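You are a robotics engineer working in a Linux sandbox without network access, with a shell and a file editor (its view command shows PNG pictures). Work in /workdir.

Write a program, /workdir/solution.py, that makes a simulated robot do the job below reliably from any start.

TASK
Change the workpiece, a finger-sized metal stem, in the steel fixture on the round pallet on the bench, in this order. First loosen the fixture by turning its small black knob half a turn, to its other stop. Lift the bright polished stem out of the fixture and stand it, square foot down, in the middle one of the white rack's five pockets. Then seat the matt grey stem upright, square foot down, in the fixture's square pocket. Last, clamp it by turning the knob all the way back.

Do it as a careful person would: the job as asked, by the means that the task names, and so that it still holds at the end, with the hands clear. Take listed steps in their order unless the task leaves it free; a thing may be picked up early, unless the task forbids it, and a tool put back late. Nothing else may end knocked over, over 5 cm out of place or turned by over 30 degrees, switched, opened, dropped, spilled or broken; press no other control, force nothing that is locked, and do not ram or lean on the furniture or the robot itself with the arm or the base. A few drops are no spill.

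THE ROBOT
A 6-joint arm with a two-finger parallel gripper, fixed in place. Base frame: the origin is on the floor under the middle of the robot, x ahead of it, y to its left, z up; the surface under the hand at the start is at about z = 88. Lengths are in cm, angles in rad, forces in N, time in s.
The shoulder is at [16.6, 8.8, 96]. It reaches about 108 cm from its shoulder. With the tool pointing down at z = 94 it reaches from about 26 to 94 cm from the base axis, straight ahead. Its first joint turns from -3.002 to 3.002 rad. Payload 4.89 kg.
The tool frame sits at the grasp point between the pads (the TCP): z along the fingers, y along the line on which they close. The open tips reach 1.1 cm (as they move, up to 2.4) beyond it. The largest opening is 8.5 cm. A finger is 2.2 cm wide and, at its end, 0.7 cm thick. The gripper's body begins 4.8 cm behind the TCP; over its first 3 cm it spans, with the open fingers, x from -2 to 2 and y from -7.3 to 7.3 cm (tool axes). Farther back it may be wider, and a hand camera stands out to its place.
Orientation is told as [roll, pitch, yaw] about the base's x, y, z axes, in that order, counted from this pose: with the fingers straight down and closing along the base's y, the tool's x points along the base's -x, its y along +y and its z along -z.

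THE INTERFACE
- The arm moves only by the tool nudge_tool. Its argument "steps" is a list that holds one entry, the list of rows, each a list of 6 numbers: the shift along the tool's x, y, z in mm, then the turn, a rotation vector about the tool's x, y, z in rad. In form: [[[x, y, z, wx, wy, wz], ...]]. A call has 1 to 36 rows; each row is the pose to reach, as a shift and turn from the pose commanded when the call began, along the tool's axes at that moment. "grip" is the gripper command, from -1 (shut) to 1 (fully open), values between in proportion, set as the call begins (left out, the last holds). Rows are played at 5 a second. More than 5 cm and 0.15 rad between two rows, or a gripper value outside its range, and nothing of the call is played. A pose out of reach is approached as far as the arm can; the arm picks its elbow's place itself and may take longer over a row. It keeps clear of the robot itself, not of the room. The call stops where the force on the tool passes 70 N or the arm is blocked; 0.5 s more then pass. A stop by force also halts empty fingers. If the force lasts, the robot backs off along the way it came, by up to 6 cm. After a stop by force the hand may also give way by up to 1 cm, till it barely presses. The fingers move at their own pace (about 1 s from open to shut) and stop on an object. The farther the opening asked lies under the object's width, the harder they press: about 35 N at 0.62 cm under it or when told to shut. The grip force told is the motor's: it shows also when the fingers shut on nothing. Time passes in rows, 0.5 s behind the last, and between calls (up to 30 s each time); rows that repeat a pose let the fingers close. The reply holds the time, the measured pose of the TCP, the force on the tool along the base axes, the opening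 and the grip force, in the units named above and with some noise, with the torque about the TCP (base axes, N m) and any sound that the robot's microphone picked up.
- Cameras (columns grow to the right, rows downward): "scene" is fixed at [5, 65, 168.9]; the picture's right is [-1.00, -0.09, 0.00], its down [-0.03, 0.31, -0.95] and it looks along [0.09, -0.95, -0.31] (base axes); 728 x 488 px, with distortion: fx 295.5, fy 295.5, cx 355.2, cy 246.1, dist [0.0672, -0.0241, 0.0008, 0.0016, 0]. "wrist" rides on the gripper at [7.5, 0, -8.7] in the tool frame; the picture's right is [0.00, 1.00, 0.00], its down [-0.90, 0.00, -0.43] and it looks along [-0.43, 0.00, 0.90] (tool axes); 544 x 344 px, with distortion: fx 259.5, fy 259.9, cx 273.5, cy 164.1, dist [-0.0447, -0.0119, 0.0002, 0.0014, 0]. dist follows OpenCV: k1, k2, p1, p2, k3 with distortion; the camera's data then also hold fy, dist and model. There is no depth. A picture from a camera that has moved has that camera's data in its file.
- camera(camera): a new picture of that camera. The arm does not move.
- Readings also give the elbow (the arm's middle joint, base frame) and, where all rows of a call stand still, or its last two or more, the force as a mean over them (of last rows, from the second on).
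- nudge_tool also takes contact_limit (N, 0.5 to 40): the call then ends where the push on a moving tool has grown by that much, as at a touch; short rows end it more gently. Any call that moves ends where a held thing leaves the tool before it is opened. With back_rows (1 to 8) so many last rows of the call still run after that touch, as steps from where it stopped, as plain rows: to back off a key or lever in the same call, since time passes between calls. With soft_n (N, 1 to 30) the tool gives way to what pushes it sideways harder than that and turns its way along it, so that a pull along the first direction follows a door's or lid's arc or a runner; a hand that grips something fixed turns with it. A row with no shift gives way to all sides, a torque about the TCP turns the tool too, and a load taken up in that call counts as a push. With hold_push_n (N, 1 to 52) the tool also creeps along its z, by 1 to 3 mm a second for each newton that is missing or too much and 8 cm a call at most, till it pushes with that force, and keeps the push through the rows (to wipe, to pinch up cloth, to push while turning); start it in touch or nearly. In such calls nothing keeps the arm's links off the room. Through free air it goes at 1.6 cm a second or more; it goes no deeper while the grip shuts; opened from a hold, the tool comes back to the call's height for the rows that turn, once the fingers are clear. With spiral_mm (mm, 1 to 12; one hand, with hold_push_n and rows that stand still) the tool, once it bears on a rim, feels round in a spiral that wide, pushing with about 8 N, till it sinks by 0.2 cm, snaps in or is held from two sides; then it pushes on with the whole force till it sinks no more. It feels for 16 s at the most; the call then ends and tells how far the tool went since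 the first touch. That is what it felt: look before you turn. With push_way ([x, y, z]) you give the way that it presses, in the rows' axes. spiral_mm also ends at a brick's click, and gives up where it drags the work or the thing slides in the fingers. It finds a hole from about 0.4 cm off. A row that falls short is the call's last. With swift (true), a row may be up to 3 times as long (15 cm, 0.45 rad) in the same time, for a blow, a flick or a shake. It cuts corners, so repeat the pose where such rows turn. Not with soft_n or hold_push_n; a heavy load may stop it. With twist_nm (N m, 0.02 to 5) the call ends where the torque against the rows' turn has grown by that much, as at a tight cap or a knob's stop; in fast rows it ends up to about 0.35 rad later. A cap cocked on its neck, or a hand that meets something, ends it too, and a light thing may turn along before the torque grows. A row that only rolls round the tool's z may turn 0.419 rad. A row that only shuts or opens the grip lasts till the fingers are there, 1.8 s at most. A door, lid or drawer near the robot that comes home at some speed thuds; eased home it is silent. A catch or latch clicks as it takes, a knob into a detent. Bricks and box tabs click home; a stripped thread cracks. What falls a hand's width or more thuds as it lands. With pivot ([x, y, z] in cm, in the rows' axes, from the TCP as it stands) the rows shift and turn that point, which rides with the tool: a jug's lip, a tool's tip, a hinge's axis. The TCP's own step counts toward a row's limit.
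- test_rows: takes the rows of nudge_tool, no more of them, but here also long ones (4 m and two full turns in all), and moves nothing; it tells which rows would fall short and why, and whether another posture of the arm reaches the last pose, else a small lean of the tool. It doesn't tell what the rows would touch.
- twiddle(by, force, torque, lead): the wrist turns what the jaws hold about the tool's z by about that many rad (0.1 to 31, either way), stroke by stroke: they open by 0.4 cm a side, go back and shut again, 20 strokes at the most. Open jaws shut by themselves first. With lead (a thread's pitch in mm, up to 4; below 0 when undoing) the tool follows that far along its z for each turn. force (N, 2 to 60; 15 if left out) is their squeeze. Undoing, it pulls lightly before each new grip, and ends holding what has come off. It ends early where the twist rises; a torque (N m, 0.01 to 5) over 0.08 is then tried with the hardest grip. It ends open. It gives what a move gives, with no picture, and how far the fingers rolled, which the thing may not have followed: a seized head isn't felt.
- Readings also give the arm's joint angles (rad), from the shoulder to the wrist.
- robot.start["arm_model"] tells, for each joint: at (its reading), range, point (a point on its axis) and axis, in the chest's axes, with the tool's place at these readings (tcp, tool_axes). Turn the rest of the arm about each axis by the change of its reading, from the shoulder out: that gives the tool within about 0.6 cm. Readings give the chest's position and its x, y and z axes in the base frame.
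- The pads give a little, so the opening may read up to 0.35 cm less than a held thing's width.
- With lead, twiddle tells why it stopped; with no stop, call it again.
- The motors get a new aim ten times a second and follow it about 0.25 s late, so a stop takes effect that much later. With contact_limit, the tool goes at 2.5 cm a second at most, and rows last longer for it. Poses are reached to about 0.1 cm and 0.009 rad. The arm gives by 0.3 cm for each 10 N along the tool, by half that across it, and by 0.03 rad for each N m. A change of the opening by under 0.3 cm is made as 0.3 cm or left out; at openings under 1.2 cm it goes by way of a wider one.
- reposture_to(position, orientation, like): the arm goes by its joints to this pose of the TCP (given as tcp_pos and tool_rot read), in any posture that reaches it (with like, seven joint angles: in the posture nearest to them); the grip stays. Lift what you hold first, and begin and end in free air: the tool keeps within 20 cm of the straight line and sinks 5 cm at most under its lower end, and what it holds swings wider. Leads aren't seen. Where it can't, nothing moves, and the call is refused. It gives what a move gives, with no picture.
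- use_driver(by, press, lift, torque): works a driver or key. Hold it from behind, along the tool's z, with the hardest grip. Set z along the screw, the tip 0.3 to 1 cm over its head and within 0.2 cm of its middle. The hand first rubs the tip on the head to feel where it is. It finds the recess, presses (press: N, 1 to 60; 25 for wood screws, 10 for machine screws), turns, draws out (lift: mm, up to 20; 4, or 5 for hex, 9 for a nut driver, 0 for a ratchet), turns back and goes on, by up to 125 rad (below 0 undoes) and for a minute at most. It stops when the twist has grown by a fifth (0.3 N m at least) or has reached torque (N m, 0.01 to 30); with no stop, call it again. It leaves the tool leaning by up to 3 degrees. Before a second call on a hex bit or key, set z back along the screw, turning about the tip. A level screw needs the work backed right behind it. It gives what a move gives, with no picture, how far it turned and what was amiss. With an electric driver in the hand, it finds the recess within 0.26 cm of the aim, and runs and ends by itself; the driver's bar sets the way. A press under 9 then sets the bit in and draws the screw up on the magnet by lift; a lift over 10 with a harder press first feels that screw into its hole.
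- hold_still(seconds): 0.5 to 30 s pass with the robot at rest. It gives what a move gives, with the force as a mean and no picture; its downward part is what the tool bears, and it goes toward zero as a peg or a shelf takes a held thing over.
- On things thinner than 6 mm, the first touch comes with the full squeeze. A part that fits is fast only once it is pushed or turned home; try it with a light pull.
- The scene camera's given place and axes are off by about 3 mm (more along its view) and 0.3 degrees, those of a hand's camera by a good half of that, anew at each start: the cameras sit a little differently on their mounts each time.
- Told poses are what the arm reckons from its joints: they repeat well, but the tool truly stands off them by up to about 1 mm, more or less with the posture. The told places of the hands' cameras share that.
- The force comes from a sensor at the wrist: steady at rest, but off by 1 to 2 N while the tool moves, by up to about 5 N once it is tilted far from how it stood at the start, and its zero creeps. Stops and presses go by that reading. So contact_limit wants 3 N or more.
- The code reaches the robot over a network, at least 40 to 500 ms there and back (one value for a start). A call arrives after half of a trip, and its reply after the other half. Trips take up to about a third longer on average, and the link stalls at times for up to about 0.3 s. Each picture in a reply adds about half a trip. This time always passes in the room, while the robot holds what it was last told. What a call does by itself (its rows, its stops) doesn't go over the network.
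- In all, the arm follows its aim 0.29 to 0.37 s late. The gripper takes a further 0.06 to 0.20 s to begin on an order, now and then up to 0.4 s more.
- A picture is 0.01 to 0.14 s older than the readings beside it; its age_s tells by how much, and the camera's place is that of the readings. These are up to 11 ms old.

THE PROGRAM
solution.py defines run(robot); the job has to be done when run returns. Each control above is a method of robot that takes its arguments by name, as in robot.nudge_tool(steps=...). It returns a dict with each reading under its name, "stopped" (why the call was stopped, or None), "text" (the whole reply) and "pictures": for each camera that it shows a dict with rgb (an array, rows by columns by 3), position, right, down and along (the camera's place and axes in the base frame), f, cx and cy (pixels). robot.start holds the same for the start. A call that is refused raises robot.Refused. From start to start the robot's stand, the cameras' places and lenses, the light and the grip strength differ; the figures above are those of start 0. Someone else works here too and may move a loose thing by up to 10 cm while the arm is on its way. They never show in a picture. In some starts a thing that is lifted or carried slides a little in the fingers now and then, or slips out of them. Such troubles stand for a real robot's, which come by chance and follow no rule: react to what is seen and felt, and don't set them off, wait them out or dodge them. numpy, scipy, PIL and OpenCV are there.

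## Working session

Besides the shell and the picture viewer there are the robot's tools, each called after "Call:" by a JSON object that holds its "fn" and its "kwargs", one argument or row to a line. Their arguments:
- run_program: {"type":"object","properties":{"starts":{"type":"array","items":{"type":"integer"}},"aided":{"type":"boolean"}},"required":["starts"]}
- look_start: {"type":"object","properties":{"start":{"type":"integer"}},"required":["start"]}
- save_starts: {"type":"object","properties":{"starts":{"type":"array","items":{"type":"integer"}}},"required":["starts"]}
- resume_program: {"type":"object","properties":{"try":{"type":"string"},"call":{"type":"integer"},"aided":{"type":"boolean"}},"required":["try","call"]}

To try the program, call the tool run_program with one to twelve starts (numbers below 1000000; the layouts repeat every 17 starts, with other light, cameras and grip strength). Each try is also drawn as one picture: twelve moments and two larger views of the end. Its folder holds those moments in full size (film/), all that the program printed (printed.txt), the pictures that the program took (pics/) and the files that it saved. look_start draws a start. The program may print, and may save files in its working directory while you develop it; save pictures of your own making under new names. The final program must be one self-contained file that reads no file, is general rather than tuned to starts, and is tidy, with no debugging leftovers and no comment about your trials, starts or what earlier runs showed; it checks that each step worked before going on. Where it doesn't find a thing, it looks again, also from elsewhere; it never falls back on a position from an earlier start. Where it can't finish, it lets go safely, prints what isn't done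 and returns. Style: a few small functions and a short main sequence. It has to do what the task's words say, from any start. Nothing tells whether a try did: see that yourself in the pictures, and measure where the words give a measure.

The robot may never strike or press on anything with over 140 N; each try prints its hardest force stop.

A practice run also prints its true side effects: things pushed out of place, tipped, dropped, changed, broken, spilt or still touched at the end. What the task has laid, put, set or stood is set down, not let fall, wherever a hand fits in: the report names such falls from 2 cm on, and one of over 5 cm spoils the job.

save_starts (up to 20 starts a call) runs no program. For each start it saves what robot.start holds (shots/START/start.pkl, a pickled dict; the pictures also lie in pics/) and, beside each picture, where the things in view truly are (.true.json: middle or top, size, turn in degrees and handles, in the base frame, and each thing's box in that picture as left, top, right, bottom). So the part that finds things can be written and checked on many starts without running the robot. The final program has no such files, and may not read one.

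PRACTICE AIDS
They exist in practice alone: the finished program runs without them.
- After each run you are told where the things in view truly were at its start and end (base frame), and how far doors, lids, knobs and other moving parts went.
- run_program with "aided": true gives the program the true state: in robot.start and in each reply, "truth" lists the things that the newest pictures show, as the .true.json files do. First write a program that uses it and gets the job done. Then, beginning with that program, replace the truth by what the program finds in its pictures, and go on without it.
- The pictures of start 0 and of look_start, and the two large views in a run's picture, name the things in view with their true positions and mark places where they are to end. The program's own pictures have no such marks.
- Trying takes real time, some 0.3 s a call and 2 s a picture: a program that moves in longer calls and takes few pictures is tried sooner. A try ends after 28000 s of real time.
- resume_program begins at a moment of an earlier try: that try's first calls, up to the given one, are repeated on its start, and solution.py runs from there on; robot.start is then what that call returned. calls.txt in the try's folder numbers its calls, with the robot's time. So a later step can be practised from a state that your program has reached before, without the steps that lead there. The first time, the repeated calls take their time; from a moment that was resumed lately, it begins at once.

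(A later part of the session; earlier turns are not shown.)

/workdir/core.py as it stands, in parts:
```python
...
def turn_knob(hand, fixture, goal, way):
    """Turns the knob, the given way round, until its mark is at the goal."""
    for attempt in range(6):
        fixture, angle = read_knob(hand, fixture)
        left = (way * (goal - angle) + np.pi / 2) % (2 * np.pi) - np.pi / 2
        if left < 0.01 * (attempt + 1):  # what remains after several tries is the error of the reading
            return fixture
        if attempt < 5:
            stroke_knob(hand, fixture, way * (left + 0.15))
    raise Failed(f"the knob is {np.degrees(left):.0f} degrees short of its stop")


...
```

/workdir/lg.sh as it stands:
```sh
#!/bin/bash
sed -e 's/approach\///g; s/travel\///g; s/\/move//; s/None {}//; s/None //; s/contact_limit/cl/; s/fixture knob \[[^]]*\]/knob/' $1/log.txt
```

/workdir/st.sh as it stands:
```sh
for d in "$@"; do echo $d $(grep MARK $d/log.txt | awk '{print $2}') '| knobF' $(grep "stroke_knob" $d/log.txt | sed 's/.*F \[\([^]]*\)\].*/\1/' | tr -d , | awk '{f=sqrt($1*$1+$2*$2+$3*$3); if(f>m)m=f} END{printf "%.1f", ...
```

Call:
{"fn": "run_program", "kwargs": {
  "starts": [500002,500001,500018,500127,500017,500129,500139,500075]
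}}

```text
start 500002: the program ran to its end; ended at 433 s after 155 calls; force stops 0; side effects: none; picture: runs/037_start500002/film.png
truly, at the start (base frame, cm): fixture knob middle [80.7, 6.6, 102.6], turned to -0.0 degrees (shut 0.0, open 180.0); bright stem middle [89.2, 6.7, 104.9], turned 90.0 degrees; finished rack third pocket top [58.5, 5.0, 88.8], turned -90.0 degrees; matt stem middle [68.4, 4.9, 92.6], turned -90.0 degrees; fixture pocket top [89.0, 6.6, 101.0], turned 90.0 degrees
truly, at the end (base frame, cm): fixture knob middle [80.7, 6.6, 102.6], turned to -0.0 degrees (shut 0.0, open 180.0); bright stem middle [58.6, 5.1, 92.6], turned 91.0 degrees; finished rack third pocket top [58.5, 5.0, 88.8], turned -90.0 degrees; matt stem middle [89.0, 6.5, 104.9], turned -90.0 degrees; fixture pocket top [89.0, 6.6, 101.0], turned 90.0 degrees; finished rack middle [58.5, 5.0, 89.2], turned -90.0 degrees; fixture jaw middle [87.2, 6.6, 101.7], slid to 0.01 (shut 0.0, open 0.5); raw rack middle [68.5, 5.0, 89.2], turned -90.0 degrees; fixture pallet middle [85.0, 7.0, 96.6], turned 90.0 degrees; digital scale middle [65.3, -18.0, 88.9], turned -90.0 degrees; gauge pin middle [62.0, 23.0, 91.8], turned -90.0 degrees; digital scale tare button middle [56.7, -23.5, 89.9], slid to -0.0 (shut 0.0, open 0.2); gauge pin middle [62.0, 27.0, 91.8], turned -90.0 degrees; gauge pin middle [62.0, 31.0, 91.8], turned -90.0 degrees
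truly, parts that move: fixture knob turns from 0 (shut) to 180 (open) degrees: -0 at the start, -0 to 180 on the way, -0 at the end; fixture jaw slides from 0 (shut) to 5 (open) mm: 0.1 at the start, 0.1 to 5.2 on the way, 0.1 at the end; digital scale tare button slides from 0 (shut) to 2 (open) mm: -0 at the start, -0 to -0 on the way, -0 at the end; start button slides from 0 (shut) to 4 (open) mm: -0 at the start, -0 to -0 on the way, -0 at the end; right bench drawer slides from 0 (shut) to 360 (open) mm: 0 at the start, 0 to 0 on the way, 0 at the end; chuck switch turns from 0 (shut) to 90 (open) degrees: 0 at the start, 0 to 0 on the way, 0 at the end
Done: the workpiece is changed.

start 500001: the program ran to its end; ended at 351 s after 142 calls; force stops 0; side effects: none; picture: runs/037_start500001/film.png
truly, at the start (base frame, cm): fixture knob middle [80.7, 6.6, 102.6], turned to -0.0 degrees (shut 0.0, open 180.0); bright stem middle [89.2, 6.7, 104.9], turned 90.0 degrees; finished rack third pocket top [58.5, 5.0, 88.8], turned -90.0 degrees; matt stem middle [68.4, 4.9, 92.6], turned -90.0 degrees; fixture pocket top [89.0, 6.6, 101.0], turned 90.0 degrees
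truly, at the end (base frame, cm): fixture knob middle [80.7, 6.6, 102.6], turned to -0.0 degrees (shut 0.0, open 180.0); bright stem middle [58.5, 5.0, 92.6], turned 91.0 degrees; finished rack third pocket top [58.5, 5.0, 88.8], turned -90.0 degrees; matt stem middle [89.0, 6.4, 104.9], turned -90.0 degrees; fixture pocket top [89.0, 6.6, 101.0], turned 90.0 degrees; finished rack middle [58.5, 5.0, 89.2], turned -90.0 degrees; fixture jaw middle [87.2, 6.6, 101.7], slid to 0.01 (shut 0.0, open 0.5); raw rack middle [68.5, 5.0, 89.2], turned -90.0 degrees; fixture pallet middle [85.0, 7.0, 96.6], turned 90.0 degrees; digital scale middle [65.3, -18.0, 88.9], turned -90.0 degrees; gauge pin middle [62.0, 23.0, 91.8], turned -90.0 degrees; digital scale tare button middle [56.7, -23.5, 89.9], slid to -0.0 (shut 0.0, open 0.2); gauge pin middle [62.0, 27.0, 91.8], turned -90.0 degrees; gauge pin middle [62.0, 31.0, 91.8], turned -90.0 degrees
truly, parts that move: fixture knob turns from 0 (shut) to 180 (open) degrees: -0 at the start, -0 to 180 on the way, -0 at the end; digital scale tare button slides from 0 (shut) to 2 (open) mm: -0 at the start, -0 to -0 on the way, -0 at the end; start button slides from 0 (shut) to 4 (open) mm: -0 at the start, -0 to -0 on the way, -0 at the end; fixture jaw slides from 0 (shut) to 5 (open) mm: 0.1 at the start, 0.1 to 5.2 on the way, 0.1 at the end; right bench drawer slides from 0 (shut) to 360 (open) mm: 0 at the start, 0 to 0 on the way, 0 at the end; chuck switch turns from 0 (shut) to 90 (open) degrees: 0 at the start, 0 to 0 on the way, 0 at the end
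Done: the workpiece is changed.

start 500018: the program ran to its end; ended at 369 s after 146 calls; force stops 0; side effects: none; picture: runs/037_start500018/film.png
truly, at the start (base frame, cm): fixture knob middle [80.7, 6.6, 102.6], turned to -0.0 degrees (shut 0.0, open 180.0); bright stem middle [89.2, 6.7, 104.9], turned 90.0 degrees; finished rack third pocket top [58.5, 5.0, 88.8], turned -90.0 degrees; matt stem middle [68.4, 4.9, 92.6], turned -90.0 degrees; fixture pocket top [89.0, 6.6, 101.0], turned 90.0 degrees
truly, at the end (base frame, cm): fixture knob middle [80.7, 6.6, 102.6], turned to 0.0 degrees (shut 0.0, open 180.0); bright stem middle [58.6, 5.1, 92.6], turned 91.0 degrees; finished rack third pocket top [58.5, 5.0, 88.8], turned -90.0 degrees; matt stem middle [89.0, 6.5, 104.9], turned -90.0 degrees; fixture pocket top [89.0, 6.6, 101.0], turned 90.0 degrees; finished rack middle [58.5, 5.0, 89.2], turned -90.0 degrees; fixture jaw middle [87.2, 6.6, 101.7], slid to 0.01 (shut 0.0, open 0.5); raw rack middle [68.5, 5.0, 89.2], turned -90.0 degrees; fixture pallet middle [85.0, 7.0, 96.6], turned 90.0 degrees; gauge pin middle [62.0, 23.0, 91.8], turned -90.0 degrees; digital scale middle [65.3, -18.0, 88.9], turned -90.0 degrees; digital scale tare button middle [56.7, -23.5, 89.9], slid to -0.0 (shut 0.0, open 0.2); gauge pin middle [62.0, 27.0, 91.8], turned -90.0 degrees; gauge pin middle [62.0, 31.0, 91.8], turned -90.0 degrees
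truly, parts that move: fixture knob turns from 0 (shut) to 180 (open) degrees: -0 at the start, -0 to 180 on the way, 0 at the end; fixture jaw slides from 0 (shut) to 5 (open) mm: 0.1 at the start, 0.1 to 5.2 on the way, 0.1 at the end; digital scale tare button slides from 0 (shut) to 2 (open) mm: -0 at the start, -0 to -0 on the way, -0 at the end; start button slides from 0 (shut) to 4 (open) mm: -0 at the start, -0 to -0 on the way, -0 at the end; right bench drawer slides from 0 (shut) to 360 (open) mm: 0 at the start, 0 to 0 on the way, 0 at the end; chuck switch turns from 0 (shut) to 90 (open) degrees: 0 at the start, 0 to 0 on the way, 0 at the end
Done: the workpiece is changed.

start 500127: the program ran to its end; ended at 356 s after 140 calls; force stops 0; side effects: none; picture: runs/037_start500127/film.png
truly, at the start (base frame, cm): fixture knob middle [80.7, 1.6, 102.6], turned to -0.0 degrees (shut 0.0, open 180.0); bright stem middle [89.2, 1.7, 104.9], turned 90.0 degrees; finished rack third pocket top [58.5, 0.0, 88.8], turned -90.0 degrees; matt stem middle [68.4, -0.1, 92.6], turned -90.0 degrees; fixture pocket top [89.0, 1.6, 101.0], turned 90.0 degrees
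truly, at the end (base frame, cm): fixture knob middle [80.7, 1.6, 102.6], turned to -0.0 degrees (shut 0.0, open 180.0); bright stem middle [58.6, 0.1, 92.6], turned 91.0 degrees; finished rack third pocket top [58.5, 0.0, 88.8], turned -90.0 degrees; matt stem middle [89.0, 1.5, 104.9], turned -90.0 degrees; fixture pocket top [89.0, 1.6, 101.0], turned 90.0 degrees; finished rack middle [58.5, 0.0, 89.2], turned -90.0 degrees; fixture jaw middle [87.2, 1.6, 101.7], slid to 0.01 (shut 0.0, open 0.5); raw rack middle [68.5, 0.0, 89.2], turned -90.0 degrees; gauge pin middle [62.0, 18.0, 91.8], turned -90.0 degrees; fixture pallet middle [85.0, 2.0, 96.6], turned 90.0 degrees; gauge pin middle [62.0, 22.0, 91.8], turned -90.0 degrees; gauge pin middle [62.0, 26.0, 91.8], turned -90.0 degrees; digital scale middle [65.3, -23.0, 88.9], turned -90.0 degrees; pin holder middle [62.0, 24.0, 89.4], turned -90.0 degrees; gauge pin middle [62.0, 30.0, 91.8], turned -90.0 degrees; digital scale tare button middle [56.7, -28.5, 89.9], slid to -0.0 (shut 0.0, open 0.2)
truly, parts that move: fixture knob turns from 0 (shut) to 180 (open) degrees: -0 at the start, -0 to 179.4 on the way, -0 at the end; digital scale tare button slides from 0 (shut) to 2 (open) mm: -0 at the start, -0 to -0 on the way, -0 at the end; fixture jaw slides from 0 (shut) to 5 (open) mm: 0.1 at the start, 0.1 to 5.2 on the way, 0.1 at the end; right bench drawer slides from 0 (shut) to 360 (open) mm: 0 at the start, 0 to 0 on the way, 0 at the end; start button slides from 0 (shut) to 4 (open) mm: -0 at the start, -0 to -0 on the way, -0 at the end; chuck switch turns from 0 (shut) to 90 (open) degrees: 0 at the start, 0 to 0 on the way, 0 at the end
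Done: the workpiece is changed.

start 500017: the program ran to its end; ended at 364 s after 142 calls; force stops 0; side effects: none; picture: runs/037_start500017/film.png
truly, at the start (base frame, cm): fixture knob middle [80.7, 6.6, 102.6], turned to -0.0 degrees (shut 0.0, open 180.0); bright stem middle [89.2, 6.7, 104.9], turned 90.0 degrees; finished rack third pocket top [58.5, 5.0, 88.8], turned -90.0 degrees; matt stem middle [68.4, 4.9, 92.6], turned -90.0 degrees; fixture pocket top [89.0, 6.6, 101.0], turned 90.0 degrees; gauge pin middle [62.0, 23.0, 91.8], turned -90.0 degrees; gauge pin middle [62.0, 27.0, 91.8], turned -90.0 degrees
truly, at the end (base frame, cm): fixture knob middle [80.7, 6.6, 102.6], turned to 0.8 degrees (shut 0.0, open 180.0); bright stem middle [58.6, 5.1, 92.6], turned 91.0 degrees; finished rack third pocket top [58.5, 5.0, 88.8], turned -90.0 degrees; matt stem middle [89.0, 6.5, 104.9], turned -90.0 degrees; fixture pocket top [89.0, 6.6, 101.0], turned 90.0 degrees; finished rack middle [58.5, 5.0, 89.2], turned -90.0 degrees; raw rack middle [68.5, 5.0, 89.2], turned -90.0 degrees; fixture pallet middle [85.0, 7.0, 96.6], turned 90.0 degrees; digital scale middle [65.3, -18.0, 88.9], turned -90.0 degrees; gauge pin middle [62.0, 23.0, 91.8], turned -90.0 degrees; digital scale tare button middle [56.7, -23.5, 89.9], slid to -0.0 (shut 0.0, open 0.2); gauge pin middle [62.0, 27.0, 91.8], turned -90.0 degrees; gauge pin middle [62.0, 31.0, 91.8], turned -90.0 degrees
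truly, parts that move: fixture knob turns from 0 (shut) to 180 (open) degrees: -0 at the start, -0 to 180 on the way, 0.8 at the end; digital scale tare button slides from 0 (shut) to 2 (open) mm: -0 at the start, -0 to -0 on the way, -0 at the end; fixture jaw slides from 0 (shut) to 5 (open) mm: 0.1 at the start, 0.1 to 5.2 on the way, 0.1 at the end; start button slides from 0 (shut) to 4 (open) mm: -0 at the start, -0 to -0 on the way, -0 at the end; right bench drawer slides from 0 (shut) to 360 (open) mm: 0 at the start, 0 to 0 on the way, 0 at the end; chuck switch turns from 0 (shut) to 90 (open) degrees: 0 at the start, 0 to 0 on the way, 0 at the end
Done: the workpiece is changed.

start 500129: the program ran to its end; ended at 344 s after 140 calls; force stops 0; side effects: none; picture: runs/037_start500129/film.png
truly, at the start (base frame, cm): fixture knob middle [80.7, 11.6, 102.6], turned to -0.0 degrees (shut 0.0, open 180.0); bright stem middle [89.2, 11.7, 104.9], turned 90.0 degrees; finished rack third pocket top [58.5, 10.0, 88.8], turned -90.0 degrees; matt stem middle [68.4, 9.9, 92.6], turned -90.0 degrees; fixture pocket top [89.0, 11.6, 101.0], turned 90.0 degrees; digital scale tare button middle [56.7, -18.5, 89.9], slid to -0.0 (shut 0.0, open 0.2)
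truly, at the end (base frame, cm): fixture knob middle [80.7, 11.6, 102.6], turned to 0.0 degrees (shut 0.0, open 180.0); bright stem middle [58.6, 10.1, 92.6], turned 91.0 degrees; finished rack third pocket top [58.5, 10.0, 88.8], turned -90.0 degrees; matt stem middle [89.0, 11.5, 104.9], turned -90.0 degrees; fixture pocket top [89.0, 11.6, 101.0], turned 90.0 degrees; finished rack middle [58.5, 10.0, 89.2], turned -90.0 degrees; raw rack middle [68.5, 10.0, 89.2], turned -90.0 degrees; digital scale middle [65.3, -13.0, 88.9], turned -90.0 degrees; digital scale tare button middle [56.7, -18.5, 89.9], slid to -0.0 (shut 0.0, open 0.2); fixture pallet middle [85.0, 12.0, 96.6], turned 90.0 degrees; gauge pin middle [62.0, 28.0, 91.8], turned -90.0 degrees; start button middle [75.0, -27.4, 94.7], slid to -0.0 (shut 0.0, open 0.4); oil pad tin middle [83.0, -16.5, 89.1], turned -90.0 degrees
truly, parts that move: fixture knob turns from 0 (shut) to 180 (open) degrees: -0 at the start, -0 to 180 on the way, 0 at the end; digital scale tare button slides from 0 (shut) to 2 (open) mm: -0 at the start, -0 to -0 on the way, -0 at the end; start button slides from 0 (shut) to 4 (open) mm: -0 at the start, -0 to -0 on the way, -0 at the end; fixture jaw slides from 0 (shut) to 5 (open) mm: 0.1 at the start, 0.1 to 5.2 on the way, 0.1 at the end; chuck switch turns from 0 (shut) to 90 (open) degrees: 0 at the start, 0 to 0 on the way, 0 at the end; right bench drawer slides from 0 (shut) to 360 (open) mm: 0 at the start, 0 to 0 on the way, 0 at the end
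Done: the workpiece is changed.

start 500139: the program ran to its end; ended at 372 s after 148 calls; force stops 0; side effects: none; picture: runs/037_start500139/film.png
truly, at the start (base frame, cm): fixture knob middle [80.7, 6.6, 102.6], turned to -0.0 degrees (shut 0.0, open 180.0); bright stem middle [89.2, 6.7, 104.9], turned 90.0 degrees; finished rack third pocket top [58.5, 5.0, 88.8], turned -90.0 degrees; matt stem middle [68.4, 4.9, 92.6], turned -90.0 degrees; fixture pocket top [89.0, 6.6, 101.0], turned 90.0 degrees
truly, at the end (base frame, cm): fixture knob middle [80.7, 6.6, 102.6], turned to 0.0 degrees (shut 0.0, open 180.0); bright stem middle [58.6, 5.1, 92.6], turned 91.0 degrees; finished rack third pocket top [58.5, 5.0, 88.8], turned -90.0 degrees; matt stem middle [89.0, 6.5, 104.9], turned -90.0 degrees; fixture pocket top [89.0, 6.6, 101.0], turned 90.0 degrees; finished rack middle [58.5, 5.0, 89.2], turned -90.0 degrees; fixture jaw middle [87.2, 6.6, 101.7], slid to 0.01 (shut 0.0, open 0.5); raw rack middle [68.5, 5.0, 89.2], turned -90.0 degrees; fixture pallet middle [85.0, 7.0, 96.6], turned 90.0 degrees; digital scale middle [65.3, -18.0, 88.9], turned -90.0 degrees; gauge pin middle [62.0, 23.0, 91.8], turned -90.0 degrees; digital scale tare button middle [56.7, -23.5, 89.9], slid to -0.0 (shut 0.0, open 0.2); gauge pin middle [62.0, 27.0, 91.8], turned -90.0 degrees; gauge pin middle [62.0, 31.0, 91.8], turned -90.0 degrees
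truly, parts that move: fixture knob turns from 0 (shut) to 180 (open) degrees: -0 at the start, -0 to 180 on the way, 0 at the end; digital scale tare button slides from 0 (shut) to 2 (open) mm: -0 at the start, -0 to -0 on the way, -0 at the end; fixture jaw slides from 0 (shut) to 5 (open) mm: 0.1 at the start, 0.1 to 5.2 on the way, 0.1 at the end; start button slides from 0 (shut) to 4 (open) mm: -0 at the start, -0 to -0 on the way, -0 at the end; right bench drawer slides from 0 (shut) to 360 (open) mm: 0 at the start, 0 to 0 on the way, 0 at the end; chuck switch turns from 0 (shut) to 90 (open) degrees: 0 at the start, 0 to 0 on the way, 0 at the end
Done: the workpiece is changed.

start 500075: the program ran to its end; ended at 363 s after 142 calls; force stops 0; side effects: none; picture: runs/037_start500075/film.png
truly, at the start (base frame, cm): fixture knob middle [80.7, 11.6, 102.6], turned to -0.0 degrees (shut 0.0, open 180.0); bright stem middle [89.2, 11.7, 104.9], turned 90.0 degrees; finished rack third pocket top [58.5, 10.0, 88.8], turned -90.0 degrees; matt stem middle [68.4, 9.9, 92.6], turned -90.0 degrees; fixture pocket top [89.0, 11.6, 101.0], turned 90.0 degrees
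truly, at the end (base frame, cm): fixture knob middle [80.7, 11.6, 102.6], turned to -0.0 degrees (shut 0.0, open 180.0); bright stem middle [58.6, 10.1, 92.6], turned 91.0 degrees; finished rack third pocket top [58.5, 10.0, 88.8], turned -90.0 degrees; matt stem middle [89.0, 11.5, 104.9], turned -90.0 degrees; fixture pocket top [89.0, 11.6, 101.0], turned 90.0 degrees; finished rack middle [58.5, 10.0, 89.2], turned -90.0 degrees; raw rack middle [68.5, 10.0, 89.2], turned -90.0 degrees; digital scale middle [65.3, -13.0, 88.9], turned -90.0 degrees; digital scale tare button middle [56.7, -18.5, 89.9], slid to -0.0 (shut 0.0, open 0.2); fixture pallet middle [85.0, 12.0, 96.6], turned 90.0 degrees; gauge pin middle [62.0, 28.0, 91.8], turned -90.0 degrees; start button middle [75.0, -27.4, 94.7], slid to -0.0 (shut 0.0, open 0.4); oil pad tin middle [83.0, -16.5, 89.1], turned -90.0 degrees
truly, parts that move: fixture knob turns from 0 (shut) to 180 (open) degrees: -0 at the start, -0 to 180 on the way, -0 at the end; digital scale tare button slides from 0 (shut) to 2 (open) mm: -0 at the start, -0 to -0 on the way, -0 at the end; start button slides from 0 (shut) to 4 (open) mm: -0 at the start, -0 to -0 on the way, -0 at the end; fixture jaw slides from 0 (shut) to 5 (open) mm: 0.1 at the start, 0.1 to 5.2 on the way, 0.1 at the end; chuck switch turns from 0 (shut) to 90 (open) degrees: 0 at the start, 0 to 0 on the way, 0 at the end; right bench drawer slides from 0 (shut) to 360 (open) mm: 0 at the start, 0 to 0 on the way, 0 at the end
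Done: the workpiece is changed.
```

```bash
cd /workdir; bash st.sh runs/037_start*; for s in 500017 500127 500002 500001; do echo == $s; bash lg.sh runs/037_start$s | grep -E "twist|MARK" | sed -e 's/turn_knob\/stroke_knob//; s/ err \[[^]]*\]//; s/{.twist_nm.: 0.6}//' | cut -c1-170; done
```

```text
runs/037_start500001 -0.1 0.2 -179.8 179.9 -0.1 | knobF 3.9 grip 26.3 | stand 0.32 0.37 0.44 0.38 0.37 | held 0.45 0.34 | descents 4
runs/037_start500002 -0.1 -0.3 177.2 -179.7 -179.7 -0.5 | knobF 3.6 grip 13.4 | stand 0.33 0.42 0.47 0.41 0.4 | held 0.47 0.4 | descents 4
runs/037_start500017 -0.0 0.6 -179.7 -179.7 1.1 | knobF 2.9 grip 24.4 | stand 0.34 0.42 0.45 0.37 0.36 | held 0.45 0.36 | descents 4
runs/037_start500018 0.0 -0.4 -180.0 -179.9 -0.0 | knobF 4.0 grip 43.3 | stand 0.32 0.38 0.45 0.41 0.38 | held 0.47 0.37 | descents 6
runs/037_start500075 -0.3 0.0 179.6 179.7 0.2 | knobF 3.5 grip 20.9 | stand 0.33 0.33 0.46 0.39 0.38 | held 0.43 0.43 | descents 4
runs/037_start500127 0.2 0.1 179.5 178.7 -0.1 | knobF 3.6 grip 21.1 | stand 0.3 0.39 0.47 0.39 0.38 | held 0.46 0.4 | descents 4
runs/037_start500129 -0.1 -0.1 180.0 179.9 0.0 | knobF 3.5 grip 33.3 | stand 0.32 0.4 0.44 0.39 0.38 | held 0.45 0.39 | descents 4
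runs/037_start500139 -0.0 0.1 179.9 179.9 0.2 | knobF 5.2 grip 20.3 | stand 0.32 0.4 0.45 0.37 0.4 | held 0.43 0.38 | descents 6
== 500017
  MARK -0.0
  MARK 0.6
c 19 t 46.1  12  -> [80.53, 7.22, 104.4] [-0.325, -0.003, -0.002] F [0.4, -0.8, -1.2] M [0.07, -0.03, 0.04] w 2.69 24.4 
c 23 t 55.9  12  -> [80.52, 7.22, 104.42] [-0.328, -0.002, -0.002] F [0.1, 0.2, -0.7] M [0.17, -0.03, -0.26] w 2.69 24.3 
c 27 t 66.9  12  -> [80.54, 7.27, 104.42] [-0.324, -0.002, -0.004] F [0.0, -0.5, -0.9] M [0.16, 0.03, -0.05] w 2.69 23.7 
c 31 t 76.8  12  -> [80.54, 7.24, 104.44] [-0.325, 0.0, -0.004] F [-0.2, -1.4, -1.0] M [0.16, 0.06, -0.1] w 2.69 24.2 
c 36 t 89.5  12  -> [80.56, 7.22, 104.41] [-0.321, 0.0, 0.001] F [0.0, -1.5, -1.2] M [0.26, 0.07, -0.02] w 2.69 24.0 
  MARK -179.7
  MARK -179.7
c 114 t 295.1  12  -> [80.56, 6.0, 104.38] [0.332, -0.007, 0.011] F [-1.1, 0.0, 1.0] M [-0.3, -0.08, 0.19] w 2.69 23.4 
c 118 t 305.7  12  -> [80.6, 6.0, 104.41] [0.328, -0.007, 0.011] F [-0.4, 0.1, 0.2] M [-0.26, -0.06, -0.04] w 2.69 23.8 
c 122 t 315.7  12  -> [80.58, 5.99, 104.4] [0.328, -0.007, 0.009] F [-0.8, -1.5, 2.4] M [-0.21, -0.06, 0.19] w 2.69 23.8 
c 126 t 325.9  12  -> [80.6, 6.02, 104.38] [0.328, -0.007, 0.009] F [-0.9, -2.2, 0.7] M [-0.25, -0.07, 0.15] w 2.69 24.2 
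c 131 t 337.2  12  -> [80.59, 6.12, 104.37] [0.274, -0.004, 0.011] F [0.4, 0.0, 0.2] M [-0.14, 0.06, -0.01] w 2.69 24.7 stopped in row 11: the torque grew by the amount a
  MARK 1.1
== 500127
  MARK 0.2
  MARK 0.1
c 19 t 44.7  12  -> [80.44, 2.2, 104.43] [-0.327, 0.0, -0.009] F [-0.4, -0.1, 0.4] M [0.08, -0.18, -0.21] w 2.67 21.1 
c 23 t 54.6  12  -> [80.42, 2.17, 104.41] [-0.323, 0.002, -0.01] F [0.4, -0.1, 0.8] M [0.04, 0.06, -0.12] w 2.67 21.1 
c 27 t 64.5  12  -> [80.44, 2.15, 104.41] [-0.33, 0.0, -0.008] F [0.5, -0.6, 0.8] M [0.18, -0.1, -0.05] w 2.67 20.8 
c 31 t 74.6  12  -> [80.41, 2.17, 104.44] [-0.327, -0.002, -0.007] F [1.1, 0.1, 1.1] M [0.09, -0.03, -0.21] w 2.67 20.9 
c 36 t 86.1  12  -> [80.43, 1.95, 104.42] [-0.216, 0.0, -0.003] F [0.7, -1.4, 0.8] M [0.0, 0.02, 0.01] w 2.67 27.6 stopped in row 10: the torque grew by the amount asked;
  MARK 179.5
  MARK 178.7
c 112 t 287.5  12  -> [80.51, 0.93, 104.46] [0.322, -0.005, 0.005] F [-0.2, -1.9, -1.3] M [-0.18, -0.14, 0.2] w 2.67 21.3 
c 116 t 297.4  12  -> [80.47, 0.94, 104.45] [0.325, -0.006, 0.003] F [-0.4, -1.7, -1.0] M [-0.23, -0.01, 0.01] w 2.67 21.3 
c 120 t 307.3  12  -> [80.49, 0.96, 104.41] [0.33, -0.003, 0.005] F [0.1, -2.8, -2.3] M [-0.17, 0.01, 0.01] w 2.67 21.0 
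c 124 t 317.4  12  -> [80.48, 0.94, 104.45] [0.327, -0.004, 0.003] F [-0.2, -1.3, -0.3] M [-0.24, -0.09, 0.01] w 2.67 21.9 
c 129 t 329.5  12  -> [80.44, 0.99, 104.42] [0.316, 0.0, 0.002] F [0.3, 0.0, -1.0] M [-0.46, 0.05, 0.04] w 2.67 28.2 
  MARK -0.1
== 500002
  MARK -0.1
  MARK -0.3
c 19 t 52.2  12  -> [80.5, 7.19, 104.4] [-0.328, 0.0, 0.0] F [0.5, -0.7, 1.8] M [0.37, 0.06, -0.04] w 2.69 13.4 
c 23 t 64.6  12  -> [80.51, 7.19, 104.43] [-0.327, 0.002, -0.002] F [-0.2, -0.1, 1.0] M [0.33, -0.01, -0.02] w 2.69 13.4 
c 27 t 75.7  12  -> [80.51, 7.19, 104.38] [-0.323, 0.0, -0.002] F [0.4, -1.4, 1.4] M [0.31, 0.07, -0.06] w 2.69 13.0 
c 31 t 87.6  12  -> [80.52, 7.19, 104.37] [-0.328, 0.0, 0.0] F [0.9, -1.3, 1.4] M [0.36, 0.11, -0.06] w 2.69 13.4 
c 36 t 99.8  12  -> [80.57, 7.03, 104.42] [-0.243, 0.005, -0.002] F [-0.5, -0.8, 1.5] M [0.12, -0.06, -0.02] w 2.69 18.8 stopped in row 12: the torque grew by the amount 
  MARK 177.2
c 49 t 135.1  12  -> [80.49, 6.74, 104.48] [-0.089, 0.004, -0.009] F [0.6, -0.1, 1.0] M [0.15, 0.1, -0.02] w 2.69 22.8 
  MARK -179.7
  MARK -179.7
c 127 t 354.5  12  -> [80.57, 5.93, 104.53] [0.332, 0.0, 0.002] F [0.4, -3.5, -0.7] M [-0.23, -0.02, 0.05] w 2.69 13.2 
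c 131 t 366.8  12  -> [80.49, 5.94, 104.52] [0.33, -0.002, -0.002] F [0.4, -2.2, -0.9] M [-0.29, 0.0, 0.17] w 2.69 13.7 
c 135 t 379.1  12  -> [80.54, 5.9, 104.53] [0.33, -0.003, 0.0] F [0.2, -1.5, 1.3] M [-0.26, 0.05, 0.02] w 2.69 13.7 
c 139 t 390.3  12  -> [80.49, 5.96, 104.46] [0.33, 0.002, 0.002] F [0.0, -1.7, -0.6] M [-0.29, -0.05, 0.03] w 2.69 13.7 
c 144 t 403.8  12  -> [80.5, 5.94, 104.53] [0.325, 0.005, -0.002] F [0.4, 0.1, -1.4] M [-0.36, 0.12, -0.03] w 2.69 19.9 
  MARK -0.5
== 500001
  MARK -0.1
  MARK 0.2
c 19 t 44.5  12  -> [80.48, 7.19, 104.38] [-0.323, 0.0, -0.009] F [-0.2, -0.8, -0.2] M [0.0, 0.07, -0.07] w 2.67 26.3 
c 23 t 54.1  12  -> [80.48, 7.18, 104.38] [-0.328, 0.0, -0.009] F [-0.8, -0.3, -0.3] M [-0.01, -0.09, -0.29] w 2.67 25.7 
c 27 t 63.8  12  -> [80.47, 7.2, 104.39] [-0.33, -0.002, -0.007] F [-0.5, -0.9, 0.0] M [-0.06, -0.05, -0.26] w 2.67 26.4 
c 31 t 73.6  12  -> [80.52, 7.2, 104.39] [-0.326, -0.005, -0.005] F [0.2, 0.2, 0.3] M [0.03, -0.14, -0.25] w 2.67 25.7 
c 36 t 84.8  12  -> [80.51, 7.15, 104.3] [-0.319, -0.002, -0.006] F [-0.5, -1.9, 0.4] M [0.33, 0.0, -0.07] w 2.67 29.3 
  MARK -179.8
  MARK 179.9
c 114 t 284.5  12  -> [80.48, 6.0, 104.32] [0.325, -0.002, 0.005] F [-0.1, 1.6, 0.3] M [-0.05, 0.0, -0.02] w 2.67 26.6 
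c 118 t 294.1  12  -> [80.45, 5.96, 104.37] [0.326, -0.002, 0.005] F [-0.2, 1.1, 0.6] M [-0.05, -0.06, 0.07] w 2.67 26.1 
c 122 t 303.9  12  -> [80.48, 6.0, 104.36] [0.325, -0.006, 0.004] F [-0.1, 2.0, 3.3] M [-0.11, -0.01, -0.05] w 2.67 25.9 
c 126 t 313.8  12  -> [80.47, 5.99, 104.33] [0.325, -0.003, 0.005] F [-0.1, 1.9, 2.7] M [-0.11, -0.16, 0.23] w 2.67 26.2 
c 131 t 324.9  12  -> [80.44, 6.04, 104.22] [0.321, -0.004, 0.003] F [-0.7, 2.3, 0.2] M [-0.25, -0.03, -0.03] w 2.67 29.1 
  MARK -0.1
```

```bash
cd /workdir; sed -i 's/# what remains after several tries is the error of the reading/# the tolerance grows, since the reading may be slightly off/' core.py; awk 'length>120' core.py; cp core.py solution.py; python -c "import solution"; python -m pyflakes solution.py 2>/dev/null; grep -n "open(\|pickle\|truth" solution.py; wc -l solution.py; md5sum solution.py
```

```text
535 solution.py
ff6a6c41ae255e2d9215421f8952e5a6  solution.py
```

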